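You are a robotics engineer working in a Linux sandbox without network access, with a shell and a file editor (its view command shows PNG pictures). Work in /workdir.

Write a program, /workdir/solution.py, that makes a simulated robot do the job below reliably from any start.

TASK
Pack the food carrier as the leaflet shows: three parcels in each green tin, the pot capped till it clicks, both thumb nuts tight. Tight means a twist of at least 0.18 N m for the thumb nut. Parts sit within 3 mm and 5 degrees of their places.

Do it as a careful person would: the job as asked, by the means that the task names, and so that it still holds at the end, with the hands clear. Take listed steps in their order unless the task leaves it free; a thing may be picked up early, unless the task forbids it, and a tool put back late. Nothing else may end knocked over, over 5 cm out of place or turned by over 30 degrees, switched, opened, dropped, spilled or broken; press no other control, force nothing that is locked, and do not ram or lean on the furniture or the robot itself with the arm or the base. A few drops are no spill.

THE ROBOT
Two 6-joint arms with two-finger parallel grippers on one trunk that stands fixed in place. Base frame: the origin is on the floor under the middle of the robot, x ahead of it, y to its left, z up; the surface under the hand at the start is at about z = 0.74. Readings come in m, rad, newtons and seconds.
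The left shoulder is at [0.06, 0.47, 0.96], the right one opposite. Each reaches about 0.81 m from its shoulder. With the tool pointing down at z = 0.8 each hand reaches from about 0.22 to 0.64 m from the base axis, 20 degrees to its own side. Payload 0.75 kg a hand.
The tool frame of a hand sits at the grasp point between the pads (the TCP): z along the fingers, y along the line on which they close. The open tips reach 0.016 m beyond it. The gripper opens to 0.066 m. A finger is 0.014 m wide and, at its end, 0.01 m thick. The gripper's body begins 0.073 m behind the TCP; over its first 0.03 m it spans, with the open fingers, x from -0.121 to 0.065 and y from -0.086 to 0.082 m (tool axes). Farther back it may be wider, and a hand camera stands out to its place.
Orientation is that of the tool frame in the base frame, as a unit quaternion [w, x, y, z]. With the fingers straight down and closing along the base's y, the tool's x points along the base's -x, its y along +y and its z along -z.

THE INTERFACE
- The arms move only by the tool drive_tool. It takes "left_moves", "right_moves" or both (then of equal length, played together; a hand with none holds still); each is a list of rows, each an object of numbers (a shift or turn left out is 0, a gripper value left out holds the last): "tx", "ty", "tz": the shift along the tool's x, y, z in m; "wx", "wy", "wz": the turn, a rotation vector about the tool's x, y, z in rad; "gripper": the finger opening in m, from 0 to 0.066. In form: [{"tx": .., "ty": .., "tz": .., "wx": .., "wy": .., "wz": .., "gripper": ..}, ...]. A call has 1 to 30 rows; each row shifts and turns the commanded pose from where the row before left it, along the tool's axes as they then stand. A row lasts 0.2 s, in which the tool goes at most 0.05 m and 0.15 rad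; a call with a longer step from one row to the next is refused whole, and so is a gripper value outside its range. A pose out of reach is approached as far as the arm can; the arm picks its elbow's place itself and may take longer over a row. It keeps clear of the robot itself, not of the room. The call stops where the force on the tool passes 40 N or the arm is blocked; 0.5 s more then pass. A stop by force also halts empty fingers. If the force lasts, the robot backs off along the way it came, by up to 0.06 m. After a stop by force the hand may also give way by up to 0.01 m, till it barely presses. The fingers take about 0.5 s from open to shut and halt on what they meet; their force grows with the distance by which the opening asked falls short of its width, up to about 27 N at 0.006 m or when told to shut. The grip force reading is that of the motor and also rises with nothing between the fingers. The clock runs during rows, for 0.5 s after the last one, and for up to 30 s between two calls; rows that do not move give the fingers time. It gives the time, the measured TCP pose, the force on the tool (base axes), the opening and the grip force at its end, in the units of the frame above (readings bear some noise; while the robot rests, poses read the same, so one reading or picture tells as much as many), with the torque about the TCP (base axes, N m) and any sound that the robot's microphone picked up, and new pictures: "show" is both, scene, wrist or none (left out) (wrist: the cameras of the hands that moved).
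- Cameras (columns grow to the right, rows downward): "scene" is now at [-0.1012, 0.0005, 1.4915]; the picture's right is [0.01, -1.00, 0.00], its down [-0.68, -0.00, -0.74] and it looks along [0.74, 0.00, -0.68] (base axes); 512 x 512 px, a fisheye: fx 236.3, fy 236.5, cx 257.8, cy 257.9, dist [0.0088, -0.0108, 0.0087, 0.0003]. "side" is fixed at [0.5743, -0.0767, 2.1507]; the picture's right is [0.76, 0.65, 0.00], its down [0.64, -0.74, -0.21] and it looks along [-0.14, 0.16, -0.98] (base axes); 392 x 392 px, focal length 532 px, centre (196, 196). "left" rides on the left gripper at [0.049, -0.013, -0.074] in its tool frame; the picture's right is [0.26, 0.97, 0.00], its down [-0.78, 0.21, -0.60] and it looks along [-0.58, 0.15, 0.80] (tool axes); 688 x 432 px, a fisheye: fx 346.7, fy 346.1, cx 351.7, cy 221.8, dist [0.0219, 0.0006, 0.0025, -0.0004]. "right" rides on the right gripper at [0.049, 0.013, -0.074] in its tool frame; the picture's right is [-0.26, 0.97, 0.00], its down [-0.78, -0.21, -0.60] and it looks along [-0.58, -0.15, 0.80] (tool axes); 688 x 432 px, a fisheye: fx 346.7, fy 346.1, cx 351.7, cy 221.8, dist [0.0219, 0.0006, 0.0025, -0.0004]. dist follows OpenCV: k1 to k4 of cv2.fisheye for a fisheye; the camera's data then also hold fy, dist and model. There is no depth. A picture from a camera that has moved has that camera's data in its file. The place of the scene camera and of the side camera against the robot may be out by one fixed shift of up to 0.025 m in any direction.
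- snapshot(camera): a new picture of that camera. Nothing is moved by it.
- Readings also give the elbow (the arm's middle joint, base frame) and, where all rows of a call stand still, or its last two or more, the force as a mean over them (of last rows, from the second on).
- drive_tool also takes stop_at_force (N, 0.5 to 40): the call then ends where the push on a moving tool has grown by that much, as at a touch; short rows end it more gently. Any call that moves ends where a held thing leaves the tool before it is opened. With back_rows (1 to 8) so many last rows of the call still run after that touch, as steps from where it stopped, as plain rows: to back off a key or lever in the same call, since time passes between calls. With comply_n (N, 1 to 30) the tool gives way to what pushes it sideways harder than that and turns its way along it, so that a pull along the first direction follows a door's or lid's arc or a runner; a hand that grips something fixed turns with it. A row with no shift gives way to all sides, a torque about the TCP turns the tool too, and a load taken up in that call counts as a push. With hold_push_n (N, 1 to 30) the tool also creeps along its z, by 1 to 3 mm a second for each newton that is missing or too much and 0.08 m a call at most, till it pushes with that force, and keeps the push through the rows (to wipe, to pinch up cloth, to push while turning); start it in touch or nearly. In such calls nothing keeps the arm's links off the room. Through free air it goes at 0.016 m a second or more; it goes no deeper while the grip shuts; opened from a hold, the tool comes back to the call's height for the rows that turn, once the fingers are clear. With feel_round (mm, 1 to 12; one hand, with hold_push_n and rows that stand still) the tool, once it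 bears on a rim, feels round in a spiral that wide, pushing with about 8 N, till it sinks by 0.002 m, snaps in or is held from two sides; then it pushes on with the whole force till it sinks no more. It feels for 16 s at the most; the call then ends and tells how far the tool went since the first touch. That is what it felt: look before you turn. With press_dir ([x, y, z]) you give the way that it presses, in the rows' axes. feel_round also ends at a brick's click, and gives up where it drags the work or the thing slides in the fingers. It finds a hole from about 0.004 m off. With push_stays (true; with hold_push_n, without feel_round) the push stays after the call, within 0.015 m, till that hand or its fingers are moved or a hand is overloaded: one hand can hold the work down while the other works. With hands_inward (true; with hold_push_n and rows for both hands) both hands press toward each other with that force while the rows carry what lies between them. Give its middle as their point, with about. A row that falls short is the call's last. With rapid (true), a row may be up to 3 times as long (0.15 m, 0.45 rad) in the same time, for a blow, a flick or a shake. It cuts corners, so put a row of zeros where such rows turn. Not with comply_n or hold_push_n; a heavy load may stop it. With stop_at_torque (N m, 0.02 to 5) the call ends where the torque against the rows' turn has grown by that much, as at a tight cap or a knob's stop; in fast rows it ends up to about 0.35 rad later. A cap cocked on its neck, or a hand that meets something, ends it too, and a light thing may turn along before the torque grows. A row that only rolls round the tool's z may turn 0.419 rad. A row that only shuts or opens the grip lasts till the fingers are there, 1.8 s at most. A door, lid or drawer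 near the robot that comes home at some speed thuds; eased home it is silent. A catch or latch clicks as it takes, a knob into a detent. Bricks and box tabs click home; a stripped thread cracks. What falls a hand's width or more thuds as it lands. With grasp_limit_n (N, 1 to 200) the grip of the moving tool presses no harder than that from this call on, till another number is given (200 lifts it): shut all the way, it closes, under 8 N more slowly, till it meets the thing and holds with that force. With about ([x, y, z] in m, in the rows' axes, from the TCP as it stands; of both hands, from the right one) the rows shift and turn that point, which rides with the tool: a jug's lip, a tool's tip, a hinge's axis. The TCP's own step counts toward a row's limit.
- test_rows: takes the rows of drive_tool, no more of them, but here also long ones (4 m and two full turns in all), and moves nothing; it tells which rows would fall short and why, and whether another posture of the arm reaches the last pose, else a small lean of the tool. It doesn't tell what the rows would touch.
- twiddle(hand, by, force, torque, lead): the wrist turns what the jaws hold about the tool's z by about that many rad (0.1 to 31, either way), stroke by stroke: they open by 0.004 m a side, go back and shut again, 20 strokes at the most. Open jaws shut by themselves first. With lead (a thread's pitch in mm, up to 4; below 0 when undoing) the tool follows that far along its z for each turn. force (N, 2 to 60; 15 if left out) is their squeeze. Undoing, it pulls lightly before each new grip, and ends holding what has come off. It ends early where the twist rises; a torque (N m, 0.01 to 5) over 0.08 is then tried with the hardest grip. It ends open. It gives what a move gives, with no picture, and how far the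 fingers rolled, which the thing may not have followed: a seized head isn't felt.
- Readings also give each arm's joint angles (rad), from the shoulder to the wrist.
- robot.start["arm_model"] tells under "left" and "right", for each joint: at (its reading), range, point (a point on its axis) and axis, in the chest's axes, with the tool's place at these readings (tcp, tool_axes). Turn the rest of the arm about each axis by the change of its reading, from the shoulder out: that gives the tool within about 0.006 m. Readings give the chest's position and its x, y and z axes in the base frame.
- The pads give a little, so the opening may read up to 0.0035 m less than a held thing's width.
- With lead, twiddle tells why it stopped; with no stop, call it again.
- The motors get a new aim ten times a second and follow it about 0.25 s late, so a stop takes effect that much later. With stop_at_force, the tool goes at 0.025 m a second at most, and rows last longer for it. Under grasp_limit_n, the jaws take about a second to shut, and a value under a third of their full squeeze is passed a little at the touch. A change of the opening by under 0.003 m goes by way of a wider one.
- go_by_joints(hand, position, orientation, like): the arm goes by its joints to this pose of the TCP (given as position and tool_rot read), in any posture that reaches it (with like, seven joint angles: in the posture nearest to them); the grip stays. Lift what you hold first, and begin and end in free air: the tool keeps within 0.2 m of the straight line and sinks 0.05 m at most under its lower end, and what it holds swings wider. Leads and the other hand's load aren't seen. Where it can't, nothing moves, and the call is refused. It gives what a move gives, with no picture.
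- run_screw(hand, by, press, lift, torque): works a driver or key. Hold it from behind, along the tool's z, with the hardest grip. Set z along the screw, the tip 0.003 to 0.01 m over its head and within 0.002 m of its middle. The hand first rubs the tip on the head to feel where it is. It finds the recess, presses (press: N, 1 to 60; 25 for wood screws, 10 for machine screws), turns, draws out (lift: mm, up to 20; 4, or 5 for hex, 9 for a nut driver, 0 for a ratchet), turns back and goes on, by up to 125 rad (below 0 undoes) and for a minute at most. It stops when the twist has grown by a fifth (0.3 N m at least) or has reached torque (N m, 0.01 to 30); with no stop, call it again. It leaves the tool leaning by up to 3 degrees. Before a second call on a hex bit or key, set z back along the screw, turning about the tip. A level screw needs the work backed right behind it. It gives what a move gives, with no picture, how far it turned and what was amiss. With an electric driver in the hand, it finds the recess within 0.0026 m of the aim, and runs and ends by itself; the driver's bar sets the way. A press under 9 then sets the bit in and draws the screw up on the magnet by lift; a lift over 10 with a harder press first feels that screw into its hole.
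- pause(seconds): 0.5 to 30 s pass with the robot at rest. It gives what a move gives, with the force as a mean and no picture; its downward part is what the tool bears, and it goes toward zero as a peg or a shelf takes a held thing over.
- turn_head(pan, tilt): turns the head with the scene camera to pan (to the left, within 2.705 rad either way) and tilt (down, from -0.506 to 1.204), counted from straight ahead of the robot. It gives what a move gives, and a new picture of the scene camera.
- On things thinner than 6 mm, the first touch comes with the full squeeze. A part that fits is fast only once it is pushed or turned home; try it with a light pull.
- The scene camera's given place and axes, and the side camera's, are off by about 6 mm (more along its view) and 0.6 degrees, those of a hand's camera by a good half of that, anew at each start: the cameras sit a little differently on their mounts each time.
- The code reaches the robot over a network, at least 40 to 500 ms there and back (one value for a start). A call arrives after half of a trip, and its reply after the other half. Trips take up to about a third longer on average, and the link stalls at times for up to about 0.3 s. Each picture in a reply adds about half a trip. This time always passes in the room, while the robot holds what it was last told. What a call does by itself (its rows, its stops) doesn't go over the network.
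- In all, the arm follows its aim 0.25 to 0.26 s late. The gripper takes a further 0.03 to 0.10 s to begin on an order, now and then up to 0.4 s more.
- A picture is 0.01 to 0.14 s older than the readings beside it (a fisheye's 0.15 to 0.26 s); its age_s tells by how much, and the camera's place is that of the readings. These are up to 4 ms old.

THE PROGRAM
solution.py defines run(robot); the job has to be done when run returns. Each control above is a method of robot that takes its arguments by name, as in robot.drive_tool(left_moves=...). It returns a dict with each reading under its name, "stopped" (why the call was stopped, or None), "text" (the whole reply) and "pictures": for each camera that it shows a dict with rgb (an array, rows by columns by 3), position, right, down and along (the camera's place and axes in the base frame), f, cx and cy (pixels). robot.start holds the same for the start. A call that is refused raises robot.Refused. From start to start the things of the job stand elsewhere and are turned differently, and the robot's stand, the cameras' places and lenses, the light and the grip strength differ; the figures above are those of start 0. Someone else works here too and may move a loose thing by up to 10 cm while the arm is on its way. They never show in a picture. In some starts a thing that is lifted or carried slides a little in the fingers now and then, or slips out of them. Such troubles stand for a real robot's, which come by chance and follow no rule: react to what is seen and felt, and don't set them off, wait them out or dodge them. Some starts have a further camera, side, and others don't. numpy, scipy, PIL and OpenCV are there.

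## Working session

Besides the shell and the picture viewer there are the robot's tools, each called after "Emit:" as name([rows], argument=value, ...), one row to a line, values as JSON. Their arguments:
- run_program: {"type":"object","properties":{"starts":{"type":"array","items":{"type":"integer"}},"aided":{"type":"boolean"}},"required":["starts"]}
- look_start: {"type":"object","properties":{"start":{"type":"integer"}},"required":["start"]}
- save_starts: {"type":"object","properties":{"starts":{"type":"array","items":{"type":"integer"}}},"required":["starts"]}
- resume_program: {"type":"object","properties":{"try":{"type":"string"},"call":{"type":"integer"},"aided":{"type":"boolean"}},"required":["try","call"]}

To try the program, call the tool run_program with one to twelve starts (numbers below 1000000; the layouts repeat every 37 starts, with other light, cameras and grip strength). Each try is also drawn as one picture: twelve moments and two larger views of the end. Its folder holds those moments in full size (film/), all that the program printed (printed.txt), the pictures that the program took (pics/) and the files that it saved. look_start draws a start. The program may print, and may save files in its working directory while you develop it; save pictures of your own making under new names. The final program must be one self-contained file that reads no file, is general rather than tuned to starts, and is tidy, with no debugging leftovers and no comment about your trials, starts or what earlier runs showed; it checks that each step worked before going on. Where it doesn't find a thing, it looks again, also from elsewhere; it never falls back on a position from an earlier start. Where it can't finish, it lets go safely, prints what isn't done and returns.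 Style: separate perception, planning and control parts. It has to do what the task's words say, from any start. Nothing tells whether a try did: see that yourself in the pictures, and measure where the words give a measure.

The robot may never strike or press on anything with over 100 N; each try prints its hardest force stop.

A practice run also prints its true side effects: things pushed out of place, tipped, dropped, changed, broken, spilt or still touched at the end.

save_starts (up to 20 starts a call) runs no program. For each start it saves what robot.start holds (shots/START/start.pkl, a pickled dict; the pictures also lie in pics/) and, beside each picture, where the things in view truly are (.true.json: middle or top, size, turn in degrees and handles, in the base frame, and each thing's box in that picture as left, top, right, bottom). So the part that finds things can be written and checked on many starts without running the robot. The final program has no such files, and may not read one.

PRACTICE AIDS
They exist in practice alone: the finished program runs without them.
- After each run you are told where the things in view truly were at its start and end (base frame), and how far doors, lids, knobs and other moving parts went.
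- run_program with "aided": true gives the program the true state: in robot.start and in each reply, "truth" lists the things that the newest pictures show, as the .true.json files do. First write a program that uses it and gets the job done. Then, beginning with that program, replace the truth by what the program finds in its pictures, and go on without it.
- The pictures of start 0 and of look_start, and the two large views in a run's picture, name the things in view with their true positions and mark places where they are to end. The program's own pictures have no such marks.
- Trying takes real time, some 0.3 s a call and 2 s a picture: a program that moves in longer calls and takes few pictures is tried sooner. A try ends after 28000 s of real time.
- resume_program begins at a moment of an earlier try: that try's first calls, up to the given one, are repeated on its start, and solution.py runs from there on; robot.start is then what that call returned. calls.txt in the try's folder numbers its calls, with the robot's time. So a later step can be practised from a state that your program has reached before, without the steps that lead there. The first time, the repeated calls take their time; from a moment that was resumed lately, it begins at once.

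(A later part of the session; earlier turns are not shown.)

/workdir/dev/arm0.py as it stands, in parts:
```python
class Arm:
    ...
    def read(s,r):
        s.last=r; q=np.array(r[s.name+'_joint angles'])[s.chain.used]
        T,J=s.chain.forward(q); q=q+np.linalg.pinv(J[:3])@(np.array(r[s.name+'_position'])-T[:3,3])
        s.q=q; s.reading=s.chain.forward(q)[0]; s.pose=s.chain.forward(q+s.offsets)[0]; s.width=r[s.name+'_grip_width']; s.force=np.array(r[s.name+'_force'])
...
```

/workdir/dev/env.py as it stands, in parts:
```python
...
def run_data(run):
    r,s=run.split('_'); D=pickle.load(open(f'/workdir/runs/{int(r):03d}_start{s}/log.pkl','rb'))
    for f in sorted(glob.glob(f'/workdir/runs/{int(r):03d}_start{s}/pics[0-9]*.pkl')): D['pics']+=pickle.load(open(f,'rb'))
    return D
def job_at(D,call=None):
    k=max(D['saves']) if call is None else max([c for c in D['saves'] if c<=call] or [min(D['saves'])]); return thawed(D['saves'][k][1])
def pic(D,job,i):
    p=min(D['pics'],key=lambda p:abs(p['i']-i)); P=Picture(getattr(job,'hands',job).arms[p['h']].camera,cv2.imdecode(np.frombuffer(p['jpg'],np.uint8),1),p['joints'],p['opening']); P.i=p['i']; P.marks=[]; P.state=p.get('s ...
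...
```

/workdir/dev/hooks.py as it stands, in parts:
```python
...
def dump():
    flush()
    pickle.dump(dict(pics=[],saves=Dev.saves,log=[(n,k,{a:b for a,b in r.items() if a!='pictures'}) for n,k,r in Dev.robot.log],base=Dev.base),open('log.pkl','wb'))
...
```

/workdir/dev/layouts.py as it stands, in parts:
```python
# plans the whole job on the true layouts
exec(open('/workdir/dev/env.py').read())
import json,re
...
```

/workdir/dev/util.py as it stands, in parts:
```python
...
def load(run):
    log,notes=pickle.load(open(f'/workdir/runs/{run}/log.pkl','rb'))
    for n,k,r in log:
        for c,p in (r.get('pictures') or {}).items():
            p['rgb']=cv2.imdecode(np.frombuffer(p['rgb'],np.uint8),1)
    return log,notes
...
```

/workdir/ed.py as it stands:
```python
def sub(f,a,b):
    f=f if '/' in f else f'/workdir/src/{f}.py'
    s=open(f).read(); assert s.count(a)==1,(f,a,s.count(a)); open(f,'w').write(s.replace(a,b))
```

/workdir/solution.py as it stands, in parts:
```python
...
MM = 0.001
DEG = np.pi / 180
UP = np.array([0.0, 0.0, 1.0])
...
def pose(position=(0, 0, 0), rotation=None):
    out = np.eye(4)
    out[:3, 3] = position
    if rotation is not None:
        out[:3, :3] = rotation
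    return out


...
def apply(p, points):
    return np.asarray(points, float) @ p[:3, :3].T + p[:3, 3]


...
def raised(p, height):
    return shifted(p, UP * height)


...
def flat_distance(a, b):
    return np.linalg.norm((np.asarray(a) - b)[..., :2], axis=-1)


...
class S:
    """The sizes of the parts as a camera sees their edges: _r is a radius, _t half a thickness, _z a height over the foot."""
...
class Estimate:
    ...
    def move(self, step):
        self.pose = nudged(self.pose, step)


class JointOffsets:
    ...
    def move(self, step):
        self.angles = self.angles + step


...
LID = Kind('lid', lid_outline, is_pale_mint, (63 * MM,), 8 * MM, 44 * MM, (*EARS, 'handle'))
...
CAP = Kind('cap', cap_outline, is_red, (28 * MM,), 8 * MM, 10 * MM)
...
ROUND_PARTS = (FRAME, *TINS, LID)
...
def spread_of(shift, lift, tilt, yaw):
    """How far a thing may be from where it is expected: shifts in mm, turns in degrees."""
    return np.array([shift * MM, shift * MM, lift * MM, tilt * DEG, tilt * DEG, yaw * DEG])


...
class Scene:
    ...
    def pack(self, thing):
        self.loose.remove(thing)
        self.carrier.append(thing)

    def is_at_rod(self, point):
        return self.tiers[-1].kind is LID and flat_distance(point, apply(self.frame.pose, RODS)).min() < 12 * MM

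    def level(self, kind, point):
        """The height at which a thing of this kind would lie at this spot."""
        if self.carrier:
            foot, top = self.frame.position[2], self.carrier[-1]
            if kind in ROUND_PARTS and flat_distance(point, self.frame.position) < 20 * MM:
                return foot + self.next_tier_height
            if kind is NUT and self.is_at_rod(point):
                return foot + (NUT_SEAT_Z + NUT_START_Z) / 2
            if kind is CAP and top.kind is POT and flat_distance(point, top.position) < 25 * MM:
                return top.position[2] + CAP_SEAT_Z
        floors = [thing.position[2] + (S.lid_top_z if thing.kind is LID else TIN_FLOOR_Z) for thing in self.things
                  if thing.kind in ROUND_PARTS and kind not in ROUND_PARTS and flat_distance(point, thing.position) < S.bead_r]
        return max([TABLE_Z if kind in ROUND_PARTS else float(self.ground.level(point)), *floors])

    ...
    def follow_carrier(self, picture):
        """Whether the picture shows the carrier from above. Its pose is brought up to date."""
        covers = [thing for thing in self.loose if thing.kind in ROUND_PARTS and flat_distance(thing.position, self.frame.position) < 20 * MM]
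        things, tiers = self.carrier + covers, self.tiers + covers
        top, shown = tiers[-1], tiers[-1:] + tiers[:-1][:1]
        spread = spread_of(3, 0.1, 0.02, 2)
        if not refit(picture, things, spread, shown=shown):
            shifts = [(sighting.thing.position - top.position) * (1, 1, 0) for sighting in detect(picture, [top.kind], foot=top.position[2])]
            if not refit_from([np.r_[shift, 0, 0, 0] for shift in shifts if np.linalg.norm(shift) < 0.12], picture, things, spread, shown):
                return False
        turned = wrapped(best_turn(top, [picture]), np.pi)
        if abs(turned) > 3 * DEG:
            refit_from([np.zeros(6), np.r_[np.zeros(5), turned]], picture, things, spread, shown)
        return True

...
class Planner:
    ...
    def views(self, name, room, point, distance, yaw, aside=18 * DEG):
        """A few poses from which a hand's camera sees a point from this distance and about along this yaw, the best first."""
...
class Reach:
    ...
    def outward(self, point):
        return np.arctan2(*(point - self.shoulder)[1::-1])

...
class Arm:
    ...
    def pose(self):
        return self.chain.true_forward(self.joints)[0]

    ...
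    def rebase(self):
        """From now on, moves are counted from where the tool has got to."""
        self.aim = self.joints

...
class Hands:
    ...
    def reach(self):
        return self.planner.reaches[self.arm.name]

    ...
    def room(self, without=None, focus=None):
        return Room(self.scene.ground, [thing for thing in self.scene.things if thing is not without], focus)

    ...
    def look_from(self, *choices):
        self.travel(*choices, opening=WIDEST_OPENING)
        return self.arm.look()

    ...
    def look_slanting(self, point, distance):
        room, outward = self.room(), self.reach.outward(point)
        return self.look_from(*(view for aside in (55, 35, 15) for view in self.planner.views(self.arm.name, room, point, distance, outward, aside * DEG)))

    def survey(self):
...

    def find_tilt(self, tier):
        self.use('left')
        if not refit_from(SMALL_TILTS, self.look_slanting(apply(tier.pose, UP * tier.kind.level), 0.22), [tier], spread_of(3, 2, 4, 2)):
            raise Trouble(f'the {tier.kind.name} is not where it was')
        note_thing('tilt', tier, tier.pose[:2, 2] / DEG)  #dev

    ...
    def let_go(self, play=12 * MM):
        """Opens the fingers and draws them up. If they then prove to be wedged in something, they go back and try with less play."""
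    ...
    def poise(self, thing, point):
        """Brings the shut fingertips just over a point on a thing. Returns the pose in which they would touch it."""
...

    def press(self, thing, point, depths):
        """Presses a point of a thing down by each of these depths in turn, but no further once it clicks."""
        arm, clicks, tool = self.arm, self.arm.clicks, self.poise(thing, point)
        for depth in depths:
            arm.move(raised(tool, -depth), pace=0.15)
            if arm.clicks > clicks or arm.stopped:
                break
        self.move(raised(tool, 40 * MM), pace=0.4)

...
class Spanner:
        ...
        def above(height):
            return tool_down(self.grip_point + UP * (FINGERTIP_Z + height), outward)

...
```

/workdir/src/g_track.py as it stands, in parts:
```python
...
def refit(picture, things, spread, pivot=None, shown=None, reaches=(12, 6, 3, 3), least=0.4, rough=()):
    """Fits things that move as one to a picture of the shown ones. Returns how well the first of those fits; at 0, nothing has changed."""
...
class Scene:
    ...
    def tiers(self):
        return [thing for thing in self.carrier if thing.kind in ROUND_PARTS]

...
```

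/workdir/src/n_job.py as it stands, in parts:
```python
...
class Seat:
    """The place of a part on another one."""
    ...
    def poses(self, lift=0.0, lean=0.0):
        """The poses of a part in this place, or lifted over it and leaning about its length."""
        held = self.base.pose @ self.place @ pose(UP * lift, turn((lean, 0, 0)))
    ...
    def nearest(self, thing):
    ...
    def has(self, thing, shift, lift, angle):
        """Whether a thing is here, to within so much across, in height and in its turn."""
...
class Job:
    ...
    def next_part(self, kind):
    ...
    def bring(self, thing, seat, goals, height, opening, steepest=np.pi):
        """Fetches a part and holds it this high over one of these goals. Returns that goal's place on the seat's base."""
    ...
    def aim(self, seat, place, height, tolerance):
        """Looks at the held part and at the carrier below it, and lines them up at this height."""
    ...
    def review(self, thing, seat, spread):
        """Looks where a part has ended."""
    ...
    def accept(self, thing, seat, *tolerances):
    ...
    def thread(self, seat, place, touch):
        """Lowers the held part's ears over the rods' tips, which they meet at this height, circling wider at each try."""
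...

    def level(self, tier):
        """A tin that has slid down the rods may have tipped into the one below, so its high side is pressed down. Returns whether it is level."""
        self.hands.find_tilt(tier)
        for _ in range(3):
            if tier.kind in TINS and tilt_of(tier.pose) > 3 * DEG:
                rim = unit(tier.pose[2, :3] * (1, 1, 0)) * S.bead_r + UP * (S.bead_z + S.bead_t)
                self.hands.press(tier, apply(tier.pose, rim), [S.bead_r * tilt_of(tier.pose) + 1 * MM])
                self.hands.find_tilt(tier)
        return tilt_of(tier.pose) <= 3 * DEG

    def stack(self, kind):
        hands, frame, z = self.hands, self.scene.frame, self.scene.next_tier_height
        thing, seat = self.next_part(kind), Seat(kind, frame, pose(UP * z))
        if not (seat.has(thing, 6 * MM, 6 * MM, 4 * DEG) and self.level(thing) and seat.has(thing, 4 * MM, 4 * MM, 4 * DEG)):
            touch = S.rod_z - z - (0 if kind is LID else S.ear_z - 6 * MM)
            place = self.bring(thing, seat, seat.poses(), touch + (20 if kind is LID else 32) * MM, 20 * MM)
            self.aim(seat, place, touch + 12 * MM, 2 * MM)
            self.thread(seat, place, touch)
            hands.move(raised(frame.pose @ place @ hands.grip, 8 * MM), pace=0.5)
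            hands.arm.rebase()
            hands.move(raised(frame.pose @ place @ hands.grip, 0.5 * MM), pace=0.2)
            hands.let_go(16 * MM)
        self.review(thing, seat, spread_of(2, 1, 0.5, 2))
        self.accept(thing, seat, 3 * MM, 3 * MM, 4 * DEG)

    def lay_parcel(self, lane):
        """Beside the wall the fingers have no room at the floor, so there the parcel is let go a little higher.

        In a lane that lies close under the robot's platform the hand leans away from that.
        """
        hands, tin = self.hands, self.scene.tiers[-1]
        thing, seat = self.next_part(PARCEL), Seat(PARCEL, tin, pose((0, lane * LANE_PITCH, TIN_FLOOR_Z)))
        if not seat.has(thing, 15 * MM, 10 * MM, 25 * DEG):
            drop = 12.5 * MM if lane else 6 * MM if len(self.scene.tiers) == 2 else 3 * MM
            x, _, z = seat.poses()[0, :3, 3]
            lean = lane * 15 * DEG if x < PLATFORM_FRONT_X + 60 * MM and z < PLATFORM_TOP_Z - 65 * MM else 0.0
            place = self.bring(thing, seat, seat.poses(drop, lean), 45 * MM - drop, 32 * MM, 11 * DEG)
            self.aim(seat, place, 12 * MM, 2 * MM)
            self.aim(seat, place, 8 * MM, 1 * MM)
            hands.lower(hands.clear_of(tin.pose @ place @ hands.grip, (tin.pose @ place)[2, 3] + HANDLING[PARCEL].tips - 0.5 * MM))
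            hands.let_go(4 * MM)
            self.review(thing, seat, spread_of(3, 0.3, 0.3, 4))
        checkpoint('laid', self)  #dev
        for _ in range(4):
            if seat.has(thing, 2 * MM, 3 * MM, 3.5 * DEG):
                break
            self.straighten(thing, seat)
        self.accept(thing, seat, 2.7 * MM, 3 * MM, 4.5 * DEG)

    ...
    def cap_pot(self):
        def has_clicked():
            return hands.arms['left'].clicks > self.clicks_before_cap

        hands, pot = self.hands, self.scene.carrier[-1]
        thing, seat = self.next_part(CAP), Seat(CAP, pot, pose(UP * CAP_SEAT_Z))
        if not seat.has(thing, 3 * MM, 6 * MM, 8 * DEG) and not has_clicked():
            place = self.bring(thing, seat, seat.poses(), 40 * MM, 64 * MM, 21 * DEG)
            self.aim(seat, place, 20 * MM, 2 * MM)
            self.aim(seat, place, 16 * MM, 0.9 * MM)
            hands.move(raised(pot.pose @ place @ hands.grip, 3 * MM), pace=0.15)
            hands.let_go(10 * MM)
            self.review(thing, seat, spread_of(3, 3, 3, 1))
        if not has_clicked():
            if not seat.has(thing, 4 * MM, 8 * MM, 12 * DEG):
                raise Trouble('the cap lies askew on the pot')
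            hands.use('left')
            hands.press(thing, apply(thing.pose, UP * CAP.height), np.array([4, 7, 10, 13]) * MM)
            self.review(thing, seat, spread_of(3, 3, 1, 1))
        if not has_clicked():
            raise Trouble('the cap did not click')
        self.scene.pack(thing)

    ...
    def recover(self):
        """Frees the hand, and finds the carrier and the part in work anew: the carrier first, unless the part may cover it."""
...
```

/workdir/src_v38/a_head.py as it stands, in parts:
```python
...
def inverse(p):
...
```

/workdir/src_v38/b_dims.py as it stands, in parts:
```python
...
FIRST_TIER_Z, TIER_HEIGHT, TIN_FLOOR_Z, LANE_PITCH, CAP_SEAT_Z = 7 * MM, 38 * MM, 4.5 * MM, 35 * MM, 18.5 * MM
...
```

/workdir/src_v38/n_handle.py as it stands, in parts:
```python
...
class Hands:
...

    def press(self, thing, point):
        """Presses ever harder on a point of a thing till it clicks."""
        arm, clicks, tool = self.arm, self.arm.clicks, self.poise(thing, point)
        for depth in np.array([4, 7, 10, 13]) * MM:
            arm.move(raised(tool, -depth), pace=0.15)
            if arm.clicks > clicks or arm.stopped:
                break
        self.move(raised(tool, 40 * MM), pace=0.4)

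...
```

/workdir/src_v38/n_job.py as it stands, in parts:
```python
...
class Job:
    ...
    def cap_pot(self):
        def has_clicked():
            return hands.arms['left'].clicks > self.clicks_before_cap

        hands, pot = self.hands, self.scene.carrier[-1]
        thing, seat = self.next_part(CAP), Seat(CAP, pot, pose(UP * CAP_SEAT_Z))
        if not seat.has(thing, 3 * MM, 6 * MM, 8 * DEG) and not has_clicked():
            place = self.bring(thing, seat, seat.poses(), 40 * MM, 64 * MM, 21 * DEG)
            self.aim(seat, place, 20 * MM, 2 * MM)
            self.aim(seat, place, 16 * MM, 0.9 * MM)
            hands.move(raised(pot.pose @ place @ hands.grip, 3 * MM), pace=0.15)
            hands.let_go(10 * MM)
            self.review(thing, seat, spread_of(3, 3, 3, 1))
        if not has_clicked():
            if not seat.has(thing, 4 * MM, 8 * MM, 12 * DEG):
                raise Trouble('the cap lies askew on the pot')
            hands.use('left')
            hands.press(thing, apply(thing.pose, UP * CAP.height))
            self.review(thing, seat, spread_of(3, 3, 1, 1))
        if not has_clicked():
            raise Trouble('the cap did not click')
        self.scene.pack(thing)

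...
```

```bash
cd /workdir && export OMP_NUM_THREADS=1 OPENBLAS_NUM_THREADS=1; python3 - <<'E'
from ed import sub
sub('n_handle','''    def press(self, thing, point, depths):
        """Presses a point of a thing down by each of these depths in turn, but no further once it clicks."""
        arm, clicks, tool = self.arm, self.arm.clicks, self.poise(thing, point)
        for depth in depths:
''','''    def press(self, thing, point):
        """Presses ever harder on a point of a thing till it clicks."""
        arm, clicks, tool = self.arm, self.arm.clicks, self.poise(thing, point)
        for depth in np.array([4, 7, 10, 13]) * MM:
''')
sub('n_job','''hands.press(thing, apply(thing.pose, UP * CAP.height), np.array([4, 7, 10, 13]) * MM)''','''hands.press(thing, apply(thing.pose, UP * CAP.height))''')
s=open('src/n_job.py').read()
a=s.index('    def level(self, tier):'); b=s.index('    def lay_parcel')
s=s[:a]+'''    def stack(self, kind):
        """A tier that has dropped onto the rods stays only if it is level. Lifting it off may shift the frame, so it is set down in between."""
        hands, frame, z = self.hands, self.scene.frame, self.scene.next_tier_height
        thing, seat = self.next_part(kind), Seat(kind, frame, pose(UP * z))
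        touch = S.rod_z - z - (0 if kind is LID else S.ear_z - 6 * MM)
        over_rods = touch + (20 if kind is LID else 32) * MM
        if self.scene.is_on_stack(thing.position):
            hands.find_tilt(thing)
            if seat.has(thing, 2.5 * MM, 3 * MM, 3 * DEG):
                return self.scene.pack(thing)
            self.bring(thing, seat, seat.nearest(thing)[None], over_rods, 20 * MM)
            self.recover()
        place = self.bring(thing, seat, seat.poses(), over_rods, 20 * MM)
        self.aim(seat, place, touch + 12 * MM, 2 * MM)
        self.thread(seat, place, touch)
        hands.move(raised(frame.pose @ place @ hands.grip, 8 * MM), pace=0.5)
        hands.arm.rebase()
        hands.move(raised(frame.pose @ place @ hands.grip, 0.5 * MM), pace=0.2)
        hands.let_go(16 * MM)
        self.review(thing, seat, spread_of(2, 1, 0.5, 2))
        self.accept(thing, seat, 3 * MM, 3 * MM, 4 * DEG)

'''+s[b:]
open('src/n_job.py','w').write(s)
sub('g_track','''    def is_at_rod(self, point):''','''    def is_on_stack(self, point):
        return flat_distance(point, self.frame.position) < 20 * MM

    def is_at_rod(self, point):''')
sub('g_track','if kind in ROUND_PARTS and flat_distance(point, self.frame.position) < 20 * MM:','if kind in ROUND_PARTS and self.is_on_stack(point):')
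sub('g_track','thing.kind in ROUND_PARTS and flat_distance(thing.position, self.frame.position) < 20 * MM]','thing.kind in ROUND_PARTS and self.is_on_stack(thing.position)]')
sub('n_handle','''        room, outward = self.room(), self.reach.outward(point)
        return self.look_from(*(view for aside in (55, 35, 15) for view in self.planner.views(self.arm.name, room, point, distance, outward, aside * DEG)))
''','''        name, room, outward = self.arm.name, self.room(), self.reach.outward(point)
        return self.look_from(*(view for aside in (55, 35, 15) for view in self.planner.views(name, room, point, distance, outward, aside * DEG)))
''')
sub('n_handle','''    def find_tilt(self, tier):
''','''    def find_tilt(self, tier):
        """Finds how a tier leans, which hardly shows from above."""
''')
E
./final.py; grep -n "def look_slanting" -A3 solution.py | awk '{print length}'; grep -n "def next_part" -A8 solution.py; for s in 41 38; do grep -n "" runs/040_start$s/notes.txt | awk -v a=$([ $s = 41 ] && echo 218 || echo 283) '{split($0,x,":"); split(x[2],y," "); if (y[1]>=a && y[1]<=a+22) print x[2]}' | grep -v "slide\|fit\|test" | cut -c1-170; done
```

```text
unused in frame_outline eye
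unused in pot_outline eye
unused in is_golden bright
unused in is_red bright
never used: ['_', 'run']
2651 lines; longest 150 over 150: 0
50
88
151
5
2405:    def next_part(self, kind):
2406-        middle = self.scene.frame.position if self.scene.carrier else np.array([0.35, 0.25, TABLE_Z])
2407-        if not any(thing.kind is kind for thing in self.scene.loose):
2408-            self.scene.loose.append(self.hands.search(kind, middle))
2409-        self.part = min((thing for thing in self.scene.loose if thing.kind is kind),
2410-                        key=lambda thing: flat_distance(thing.position, middle) + cramping(thing.position) * 50 * MM)
2411-        return self.part
2412-
2413-    def bring(self, thing, seat, goals, height, opening, steepest=np.pi):
218 plan yellow tin left direct 1.26 tilt 15.00 grip [-23.   60.6  27.5] goal [390.2 204.7 822.7]
219   l p [298.3 285.4 932.7] e [-0.6  0.5 -2.2  0.3  0.4  0. ] F [-1.3  0.1  0.7] w 66.10 
221   l p [ 394.8  214.5 1024.4] e [ 1.9 -0.6 -0.8  0.3  0.2  0.1] F [ 2.8 -1.5  4.7] w 66.10 
222 seen yellow tin [387.5 205.8 824.8] yaw 82.6 tilt 4.6 err [-5.   1.3 -0.3] yaw -0.4 truetilt 5
223   l p [ 394.8  214.2 1023.6] e [ 0.  -0.3 -0.8 -0.   0.  -0. ] F [ 1.2 -0.5  4.4] w 28.00 
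225   l p [326.4 189.4 891.3] e [-0.3 -0.6 -0.3 -0.   0.1 -0.1] F [ 0.5 -1.1  4.7] w 28.00 
226 near yellow tin [387.7 205.4 825.1] yaw 82.6 tilt 4.8 err [-4.8  0.9  0.1] yaw -0.4 truetilt 5
227   l p [326.6 189.6 857.5] e [-0.4  0.   0.3  0.1 -0.1 -0. ] F [ 1.  -1.5  4.2] w 28.00 
228   l p [326.8 190.5 856.9] e [-0.2  0.9 -0.3  0.3 -0.3  1.6] F [ 0.3 -0.2  4.4] w 4.30 
229   l p [326.8 191.3 889.3] e [-0.2  1.7 -2.9  0.5  0.4  0.4] F [ 1.8 -1.4 -9. ] w 4.00 
230 held yellow tin [388.  201.6 856.3] yaw 77.6 tilt 5.7 err [-5.3  1.8  0.2] yaw 0.6 truetilt 5
232   l p [326.7 191.4 911.1] e [-0.5  1.3 -2.7  0.4  0.5  0. ] F [-1.3  0.6  1.9] w 4.00 
233 held yellow tin [389.4 206.  882.9] yaw 82.4 tilt 0.7 err [-5.5  1.9 -0.1] yaw 0.4 truetilt 0
233 base frame [390.9 203.9 739.7] yaw 82.6 tilt 0.0 err [-3.1  1.9 -0.3] yaw 2.6 truetilt 0
234   l p [328.7 188.7 895. ] e [ 0.7 -0.5  1.2 -0.2 -0.1  0. ] F [ 0.4 -0.9  3.1] w 4.00 
235 held yellow tin [391.6 203.3 867.3] yaw 82.6 tilt 0.1 err [-5.4  1.3  0.3] yaw 0.6 truetilt 0
235 base frame [390.9 203.9 739.7] yaw 82.6 tilt 0.0 err [-3.1  1.9 -0.3] yaw 2.6 truetilt 0
236   l p [327.6 189.2 891.6] e [-0.4 -0.1 -0.2 -0.2 -0.  -0. ] F [ 1.8 -1.6  2.5] w 4.00 
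237   l p [327.2 189.6 884. ] e [-0.8  0.3  0.3 -0.1  0.  -0.2] F [ 0.1 -0.7  3.9] w 4.00 
238   l p [328.4 188.2 878.7] e [ 0.3 -1.   4.  -0.4 -0.3 -0.1] F [-0.1  1.   7.2] w 4.00 
239 held yellow tin [391.4 202.5 851.7] yaw 82.5 tilt 0.7 err [-4.7  1.7 -0.3] yaw 0.5 truetilt 1
239 threaded 0.00 [ 0.   0.1 -0.3 -0.2 -0.1  0. ] [2.  2.9]
240   l p [327.9 189.  894.5] e [-0.1 -0.3 -1.3  0.4 -0.2  0.1] F [ 1.1 -0.7 -9.4] w 4.00 
283 plan yellow tin left direct 0.31 tilt 5.00 grip [ 10.1 -63.9  28.6] goal [267.  296.3 822.6]
284   l p [208.8 391.3 940.1] e [-0.1  1.4 -1.6  0.4  0.4  0.1] F [ 0.3 -1.   2.2] w 65.70 
286   l p [ 264.   292.5 1020.6] e [ 0.8  0.1 -2.   0.4  0.3 -0.2] F [ 0.6 -1.   5.5] w 65.70 
287   l p [ 263.9  292.6 1020.4] e [ 0.7  0.2 -2.2  0.4  0.3 -0.2] F [ 1.  -1.1  4.9] w 65.70 
288 seen yellow tin [269.6 295.4 824.1] yaw 81.8 tilt 3.9 err [-1.6 -1.1  0. ] yaw -0.2 truetilt 4
289   l p [ 264.   292.5 1019.2] e [ 0.1 -0.1 -1.2  0.1  0.2 -0. ] F [-1.7  1.2  1.6] w 27.70 
291   l p [331.4 296.7 891.9] e [-0.8 -0.3  0.1 -0.   0.3 -0.1] F [ 0.5 -1.   5.3] w 27.70 
292 near yellow tin [269.2 295.7 823.8] yaw 81.8 tilt 4.1 err [-2.1 -0.9 -0.2] yaw -0.2 truetilt 4
293   l p [332.1 297.3 857. ] e [ 0.3 -0.1  0.3  0.1 -0.1  0.2] F [ 1.  -0.1  4.8] w 27.70 
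294   l p [332.1 297.1 856.9] e [ 0.3 -0.3  0.2 -0.3  0.2  2.2] F [ 1.1 -1.2  7.2] w 2.30 
295   l p [330.6 297.9 890. ] e [-1.2  0.5 -1.7  0.1  0.3  0. ] F [  0.4   0.4 -10.3] w 2.50 
296 held yellow tin [268.1 300.3 856.8] yaw 78.9 tilt 4.2 err [-1.2 -1.2 -0.3] yaw 0.9 truetilt 4
298   l p [332.  296.3 914.5] e [ 0.2 -0.1 -0.4  0.1  0.   0. ] F [ 1.1 -2.   3.4] w 2.50 
299 held yellow tin [267.3 296.4 885.7] yaw 80.9 tilt 0.1 err [-0.7 -1.7 -0.3] yaw -0.1 truetilt 1
299 base frame [267.  296.3 739.6] yaw 81.8 tilt 0.0 err [ 2.  -5.7 -0.4] yaw 3.8 truetilt 0
300   l p [331.4 297.9 895.1] e [-0.3  0.6  0.4  0.  -0.1 -0.2] F [ 0.8 -1.4  3.1] w 2.50 
301 held yellow tin [266.8 297.2 866.4] yaw 81.5 tilt 0.1 err [-1.2 -1.9  0.4] yaw -0.5 truetilt 1
301 base frame [267.  296.3 739.6] yaw 81.8 tilt 0.0 err [ 2.  -5.7 -0.4] yaw 3.8 truetilt 0
302   l p [331.6 297.7 892.3] e [-0.1  0.2 -0.3  0.  -0.1  0.4] F [ 2.2 -1.8  3.9] w 2.50 
303   l p [331.3 297.6 884.1] e [-0.3  0.1 -0.5  0.1  0.2  0. ] F [ 0.7 -0.9  3.3] w 2.50 
304   l p [332.6 296.6 880.1] e [ 0.9 -0.8  4.4 -0.3 -0.2 -0.2] F [ 0.7 -0.9 13.5] w 2.60 
305 held yellow tin [267.9 295.9 852.7] yaw 81.4 tilt 0.7 err [-0.9 -1.   0.7] yaw -0.6 truetilt 1
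305 threaded 0.00 [-0.2  0.2 -1.5 -0.8 -0.2  0.1] [1.1 1.7]
```

```bash
cd /workdir && export OMP_NUM_THREADS=1 OPENBLAS_NUM_THREADS=1; grep "packed parcel\|slid" runs/038_start1000/notes.txt | cut -c1-150; cat > /tmp/p1.py <<'E'
exec(open('/workdir/dev/env.py').read())
rows=[]
for d in sys.argv[1:]:
    run=d.split('/')[-1].replace('_start','_')
    try: D=run_data(run)
    except Exception: continue
    L=open(d+'/notes.txt').read().split('\n')
    for st in (5,9):
        c=[int(l.split()[0]) for l in L if f'checkpoint step {st} ' in l]
        if not c: continue
        job=job_at(D,c[0]); sc=job.scene; tin=sc.tiers[-1]; P=pic(D,job,c[0]); out=[]
        if P.i!=c[0]: continue
        for t,lane in zip(sc.carrier[-3:],(0,-1,1)):
            seat=(0,lane*LANE_PITCH,TIN_FLOOR_Z); a=(apply(inverse(tin.pose),t.position)-seat)[:2]*1e3
            q=refit(P,[t],spread_of(3,.3,.3,4)); b=(apply(inverse(tin.pose),t.position)-seat)[:2]*1e3
            out+=[*a,*b,q]
        rows.append((run,st,*out))
pickle.dump(rows,open(f'/tmp/parc_{sys.argv[1].split("/")[-1]}.pkl','wb'))
E
python3 /tmp/p1.py runs/035_* runs/038_* & (python3 /tmp/p1.py runs/037_* runs/034_* runs/033_*) ; wait; python3 - <<'E'
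import pickle,glob,numpy as np
np.set_printoptions(precision=1,suppress=True,linewidth=200)
R=[r for f in glob.glob('/tmp/parc_*.pkl') for r in pickle.load(open(f,'rb'))]
A=np.array([r[2:] for r in R]).reshape(len(R),3,5)
old=np.hypot(A[...,0],A[...,1]); new=np.hypot(A[...,2],A[...,3]); mv=np.hypot(A[...,2]-A[...,0],A[...,3]-A[...,1])
print(len(R)); print('old',np.percentile(old,[50,90,100],axis=0).T); print('new',np.percentile(new,[50,90,100],axis=0).T); print('moved',np.percentile(mv,[50,90,100],axis=0).T)
for r,a,n,m in zip(R,A,new,mv):
    if n.max()>2 or m.max()>1 or r[0]=='038_1000': print(r[:2],a.ravel())
E
```

```text
 87     slide 0.34
 87     slide 0.34
 87     slide 0.34
 87     slide 0.34
 90     slide 0.32
 90     slide 0.32
 90     slide 0.32
 90     slide 0.32
 93     slide 0.33
 93     slide 0.33
 93     slide 0.33
 93     slide 0.33
102     slide 0.32
102     slide 0.32
102     slide 0.32
102     slide 0.32
124     slide 0.53
124     slide 0.54
124     slide 0.53
124     slide 0.53
128     slide 0.63
128     slide 0.64
128     slide 0.61
128     slide 0.62
130     slide 0.55
130     slide 0.53
130     slide 0.51
130     slide 0.51
138 packed parcel [269.3 295.  751.8] yaw -99.5 tilt 0.2  [-0.1  0.4  0.  -0.   0.  -1.5]
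152     slide 0.71
152     slide 0.72
152     slide 0.73
152     slide 0.73
155     slide 0.70
155     slide 0.74
155     slide 0.72
155     slide 0.74
157     slide 0.60
157     slide 0.62
157     slide 0.61
157     slide 0.63
166 packed parcel [303.4 288.7 751.5] yaw 82.3 tilt 0.2  [-0.6 -1.  -0.1 -0.  -0.   0.4]
180     slide 0.71
180     slide 0.71
180     slide 0.71
180     slide 0.71
184     slide 0.66
184     slide 0.68
184     slide 0.68
184     slide 0.70
187     slide 0.62
187     slide 0.65
187     slide 0.60
187     slide 0.64
196 packed parcel [232.8 299.6 751.9] yaw -97.8 tilt 0.2  [-1.4  0.2  0.   0.   0.   0.1]
215     slide 0.00
215     slide 0.33
215     slide 0.34
215     slide 0.34
218     slide 0.36
218     slide 0.36
218     slide 0.36
218     slide 0.36
220     slide 0.36
220     slide 0.37
220     slide 0.36
220     slide 0.36
228     slide 0.36
228     slide 0.35
228     slide 0.36
228     slide 0.36
252     slide 0.00
252     slide 0.62
252     slide 0.64
252     slide 0.59
255     slide 0.47
255     slide 0.48
255     slide 0.52
255     slide 0.55
277     slide 0.63
277     slide 0.64
277     slide 0.62
277     slide 0.64
280     slide 0.75
280     slide 0.75
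280     slide 0.76
280     slide 0.76
282     slide 0.71
282     slide 0.72
282     slide 0.71
282     slide 0.72
291 packed parcel [269.5 296.6 789.5] yaw 82.0 tilt 0.3  [-0.7  1.9 -0.1 -0.   0.1 -0.3]
307 slid parcel [228.4  -7.2 743.8] yaw 90.1 tilt 0.1  [34.2  6.6 -0.1]
330     slide 0.73
330     slide 0.72
330     slide 0.73
330     slide 0.73
333     slide 0.51
333     slide 0.57
333     slide 0.71
333     slide 0.50
336     slide 0.68
336     slide 0.71
336     slide 0.73
336     slide 0.72
348 packed parcel [234.8 299.  789.9] yaw 81.5 tilt 0.3  [ 1.3 -0.4  0.  -0.  -0.  -0.2]
367 slid parcel [224.3  86.8 743.9] yaw 96.1 tilt 0.0  [33.2 -6.7  0.1]
388     slide 0.68
388     slide 0.67
388     slide 0.68
388     slide 0.69
391     slide 0.68
391     slide 0.68
391     slide 0.68
391     slide 0.71
393     slide 0.58
393     slide 0.58
393     slide 0.55
393     slide 0.59
403 packed parcel [304.6 289.5 789.4] yaw 82.4 tilt 0.2  [ 0.3  0.6 -0.1  0.  -0.   0.7]
419     slide 0.00
419     slide 0.36
419     slide 0.36
419     slide 0.36
422     slide 0.33
422     slide 0.34
422     slide 0.34
422     slide 0.34
424     slide 0.35
424     slide 0.35
424     slide 0.35
424     slide 0.35
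428     slide 0.36
428     slide 0.35
428     slide 0.35
428     slide 0.35
452     slide 0.80
452     slide 0.83
452     slide 0.83
452     slide 0.83
455     slide 0.72
455     slide 0.74
455     slide 0.72
455     slide 0.69
475     slide 0.93
475     slide 0.94
475     slide 0.94
475     slide 0.94
478     slide 0.82
478     slide 0.82
478     slide 0.48
478     slide 0.47
480     slide 0.81
480     slide 0.81
480     slide 0.81
480     slide 0.81
506     slide 0.68
506     slide 0.61
506     slide 0.65
506     slide 0.64
509     slide 0.55
509     slide 0.53
509     slide 0.60
509     slide 0.61
527     slide 0.58
527     slide 0.55
527     slide 0.67
527     slide 0.67
530     slide 0.62
530     slide 0.64
530     slide 0.67
530     slide 0.72
532     slide 0.60
532     slide 0.55
532     slide 0.69
532     slide 0.68
569     slide 0.38
569     slide 0.38
569     slide 0.38
569     slide 0.38
573     slide 0.40
573     slide 0.39
573     slide 0.40
573     slide 0.41
575     slide 0.39
575     slide 0.40
575     slide 0.41
575     slide 0.40
579     slide 0.42
579     slide 0.43
579     slide 0.42
579     slide 0.43
603     slide 0.72
603     slide 0.71
603     slide 0.72
603     slide 0.70
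606     slide 0.71
606     slide 0.71
606     slide 0.70
606     slide 0.71
625     slide 0.65
625     slide 0.65
625     slide 0.67
625     slide 0.66
628     slide 0.74
628     slide 0.74
628     slide 0.78
628     slide 0.77
630     slide 0.74
630     slide 0.76
630     slide 0.76
630     slide 0.78
635     slide 0.71
635     slide 0.72
635     slide 0.70
635     slide 0.70
701     slide 0.72
701     slide 0.72
701     slide 0.75
701     slide 0.72
704     slide 0.71
704     slide 0.70
704     slide 0.70
704     slide 0.71
727     slide 0.71
727     slide 0.72
727     slide 0.75
727     slide 0.75
730     slide 0.64
730     slide 0.67
730     slide 0.66
730     slide 0.65
732     slide 0.66
732     slide 0.65
732     slide 0.64
732     slide 0.63
740     slide 0.61
740     slide 0.61
740     slide 0.62
740     slide 0.59
69
old [[1.  1.5 2. ]
 [0.9 1.6 2. ]
 [1.1 1.6 2.1]]
new [[0.9 1.4 2. ]
 [1.  1.7 2.1]
 [1.1 1.6 2.1]]
moved [[0.3 1.3 2.5]
 [0.3 0.7 1.4]
 [0.  0.1 0.1]]
('035_370', 9) [-0.9  1.1 -1.  -0.3  0.9 -0.1  0.2 -0.1  0.5  0.8  0.9 -1.6  0.9 -1.6  0.9]
('038_1000', 5) [ 0.4  0.1  0.6  0.3  1.  -1.1  0.4 -1.   0.3  0.7  0.   1.4  0.1  1.4  0.9]
('038_1000', 9) [-1.8 -0.9 -1.9  0.5  0.9  0.3  1.4  0.4  1.7  0.9 -0.6  0.2 -0.6  0.1  0.5]
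('038_1001', 5) [ 0.3 -1.4  0.2  1.2  0.9 -0.7  0.5 -1.4  0.8  1.   0.9  0.1  0.9  0.1  0.8]
('038_1002', 5) [-1.9 -0.5 -1.9 -0.5  0.9 -0.9  0.3 -1.   0.3  0.8 -1.1  0.9 -1.1  0.9  0.9]
('038_1002', 9) [ 0.1 -0.3  0.2  1.3  0.9  0.1 -0.2  0.1 -0.5  0.9  0.3 -0.4  0.3 -0.4  0.7]
('037_438', 5) [ 0.6 -1.3  0.5  0.6  0.9 -0.9  0.3 -0.8 -0.5  0.7 -1.  -1.4 -1.  -1.4  0.8]
('037_440', 5) [ 1.2 -0.7  1.2 -0.   0.9  1.1  1.5  1.2  1.7  0.9 -0.4 -0.6 -0.4 -0.6  0.7]
('037_440', 9) [ 0.1 -1.   0.1  0.4  0.9 -1.4  1.3 -1.4  1.4  1.  -0.2 -0.2 -0.2 -0.1  0.6]
('034_303', 9) [ 0.4 -0.9  0.5  0.8  0.9 -0.6  0.4 -0.7  0.2  0.9  0.9 -0.6  1.  -0.6  0.6]
('034_309', 5) [-1.9 -0.1 -2.  -0.1  1.   1.8 -0.4  1.7 -1.2  0.7  0.8 -1.4  0.8 -1.4  0.9]
('034_310', 9) [-0.7 -0.5 -0.8 -0.1  0.9 -1.8  0.7 -1.9  0.7  0.7 -0.7 -1.2 -0.7 -1.1  0.9]
('034_323', 9) [-0.6  0.6 -0.8  1.2  1.  -0.4 -0.2 -0.5  1.2  0.7 -0.  -1.3 -0.  -1.3  0.9]
('033_225', 9) [ 1.1 -0.1  1.1  0.9  0.9  0.9  0.9  1.3  1.5  0.9  0.5 -1.   0.5 -1.   0.7]
('033_252', 5) [ 0.3  1.4  0.1 -0.3  0.9  0.1  0.7  0.   1.1  0.8 -0.2 -0.5 -0.3 -0.5  0.9]
('033_252', 9) [-1.  -0.1 -1.1 -0.9  0.9 -0.6  1.2 -0.6  1.1  0.8 -2.  -0.5 -2.  -0.5  0.8]
```

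```bash
cd /workdir && ./final.py && wc -l solution.py && python3 -c "import ast;ast.parse(open('solution.py').read())" && grep -n "def stack" -A60 solution.py | head -150
```

```text
unused in frame_outline eye
unused in pot_outline eye
unused in is_golden bright
unused in is_red bright
never used: ['_', 'run']
2651 lines; longest 150 over 150: 0
2651 solution.py
2465:    def stack(self, kind):
2466-        """A tier that has dropped onto the rods stays only if it is level. Lifting it off may shift the frame, so it is set down in between."""
2467-        hands, frame, z = self.hands, self.scene.frame, self.scene.next_tier_height
2468-        thing, seat = self.next_part(kind), Seat(kind, frame, pose(UP * z))
2469-        touch = S.rod_z - z - (0 if kind is LID else S.ear_z - 6 * MM)
2470-        over_rods = touch + (20 if kind is LID else 32) * MM
2471-        if self.scene.is_on_stack(thing.position):
2472-            hands.find_tilt(thing)
2473-            if seat.has(thing, 2.5 * MM, 3 * MM, 3 * DEG):
2474-                return self.scene.pack(thing)
2475-            self.bring(thing, seat, seat.nearest(thing)[None], over_rods, 20 * MM)
2476-            self.recover()
2477-        place = self.bring(thing, seat, seat.poses(), over_rods, 20 * MM)
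2478-        self.aim(seat, place, touch + 12 * MM, 2 * MM)
2479-        self.thread(seat, place, touch)
2480-        hands.move(raised(frame.pose @ place @ hands.grip, 8 * MM), pace=0.5)
2481-        hands.arm.rebase()
2482-        hands.move(raised(frame.pose @ place @ hands.grip, 0.5 * MM), pace=0.2)
2483-        hands.let_go(16 * MM)
2484-        self.review(thing, seat, spread_of(2, 1, 0.5, 2))
2485-        self.accept(thing, seat, 3 * MM, 3 * MM, 4 * DEG)
2486-
2487-    def lay_parcel(self, lane):
2488-        """Beside the wall the fingers have no room at the floor, so there the parcel is let go a little higher.
2489-
2490-        In a lane that lies close under the robot's platform the hand leans away from that.
2491-        """
2492-        hands, tin = self.hands, self.scene.tiers[-1]
2493-        thing, seat = self.next_part(PARCEL), Seat(PARCEL, tin, pose((0, lane * LANE_PITCH, TIN_FLOOR_Z)))
2494-        if not seat.has(thing, 15 * MM, 10 * MM, 25 * DEG):
2495-            drop = 12.5 * MM if lane else 6 * MM if len(self.scene.tiers) == 2 else 3 * MM
2496-            x, _, z = seat.poses()[0, :3, 3]
2497-            lean = lane * 15 * DEG if x < PLATFORM_FRONT_X + 60 * MM and z < PLATFORM_TOP_Z - 65 * MM else 0.0
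2498-            place = self.bring(thing, seat, seat.poses(drop, lean), 45 * MM - drop, 32 * MM, 11 * DEG)
2499-            self.aim(seat, place, 12 * MM, 2 * MM)
2500-            self.aim(seat, place, 8 * MM, 1 * MM)
2501-            hands.lower(hands.clear_of(tin.pose @ place @ hands.grip, (tin.pose @ place)[2, 3] + HANDLING[PARCEL].tips - 0.5 * MM))
2502-            hands.let_go(4 * MM)
2503-            self.review(thing, seat, spread_of(3, 0.3, 0.3, 4))
2504-        for _ in range(4):
2505-            if seat.has(thing, 2 * MM, 3 * MM, 3.5 * DEG):
2506-                break
2507-            self.straighten(thing, seat)
2508-        self.accept(thing, seat, 2.7 * MM, 3 * MM, 4.5 * DEG)
2509-
2510-    def straighten(self, parcel, seat):
2511-        """Slides a parcel into its place: by its middle, or if it lies askew, by the end that is farther off."""
2512-        seated = seat.nearest(parcel)
2513-        askew = abs(difference(parcel.pose, seated)[5]) > 3 * DEG
2514-        spots = np.array([(x, 0, PARCEL.height) for x in ((-18 * MM, 18 * MM) if askew else (0,))])
2515-        points, shifts = apply(parcel.pose, spots), (apply(seated, spots) - apply(parcel.pose, spots)) * (1, 1, 0)
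2516-        worst = np.linalg.norm(shifts, axis=1).argmax()
2517-        self.hands.use('left')
2518-        self.hands.slide(parcel, points[worst], shifts[worst])
2519-        self.review(parcel, seat, spread_of(3, 0.3, 0.3, 4))
2520-
2521-    def seat_pot(self):
2522-        hands, tin = self.hands, self.scene.tiers[-1]
2523-        thing, seat, tolerances = self.next_part(POT), Seat(POT, tin, pose(UP * TIN_FLOOR_Z)), (2.5 * MM, 3.5 * MM, 4 * DEG)
2524-        if not seat.has(thing, *tolerances):
2525-            place = self.bring(thing, seat, seat.poses(0.5 * MM), 45 * MM, 57 * MM, 21 * DEG)
```

```bash
cd /workdir && cp -r src src_v40 && python3 -c "
from ed import sub
sub('n_job', 'if seat.has(thing, 2 * MM, 3 * MM, 3.5 * DEG):\n                break', 'if seat.has(thing, 1.8 * MM, 3 * MM, 3.5 * DEG):\n                break')
" && ./final.py && diff -r src src_v40; md5sum solution.py; cp solution.py final_041.py
```

```text
unused in frame_outline eye
unused in pot_outline eye
unused in is_golden bright
unused in is_red bright
never used: ['_', 'run']
2651 lines; longest 150 over 150: 0
diff -r src/n_job.py src_v40/n_job.py
144c144
<             if seat.has(thing, 1.8 * MM, 3 * MM, 3.5 * DEG):
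---
>             if seat.has(thing, 2 * MM, 3 * MM, 3.5 * DEG):
67454a74c6405a6033d648e2298d3c8e  solution.py
```

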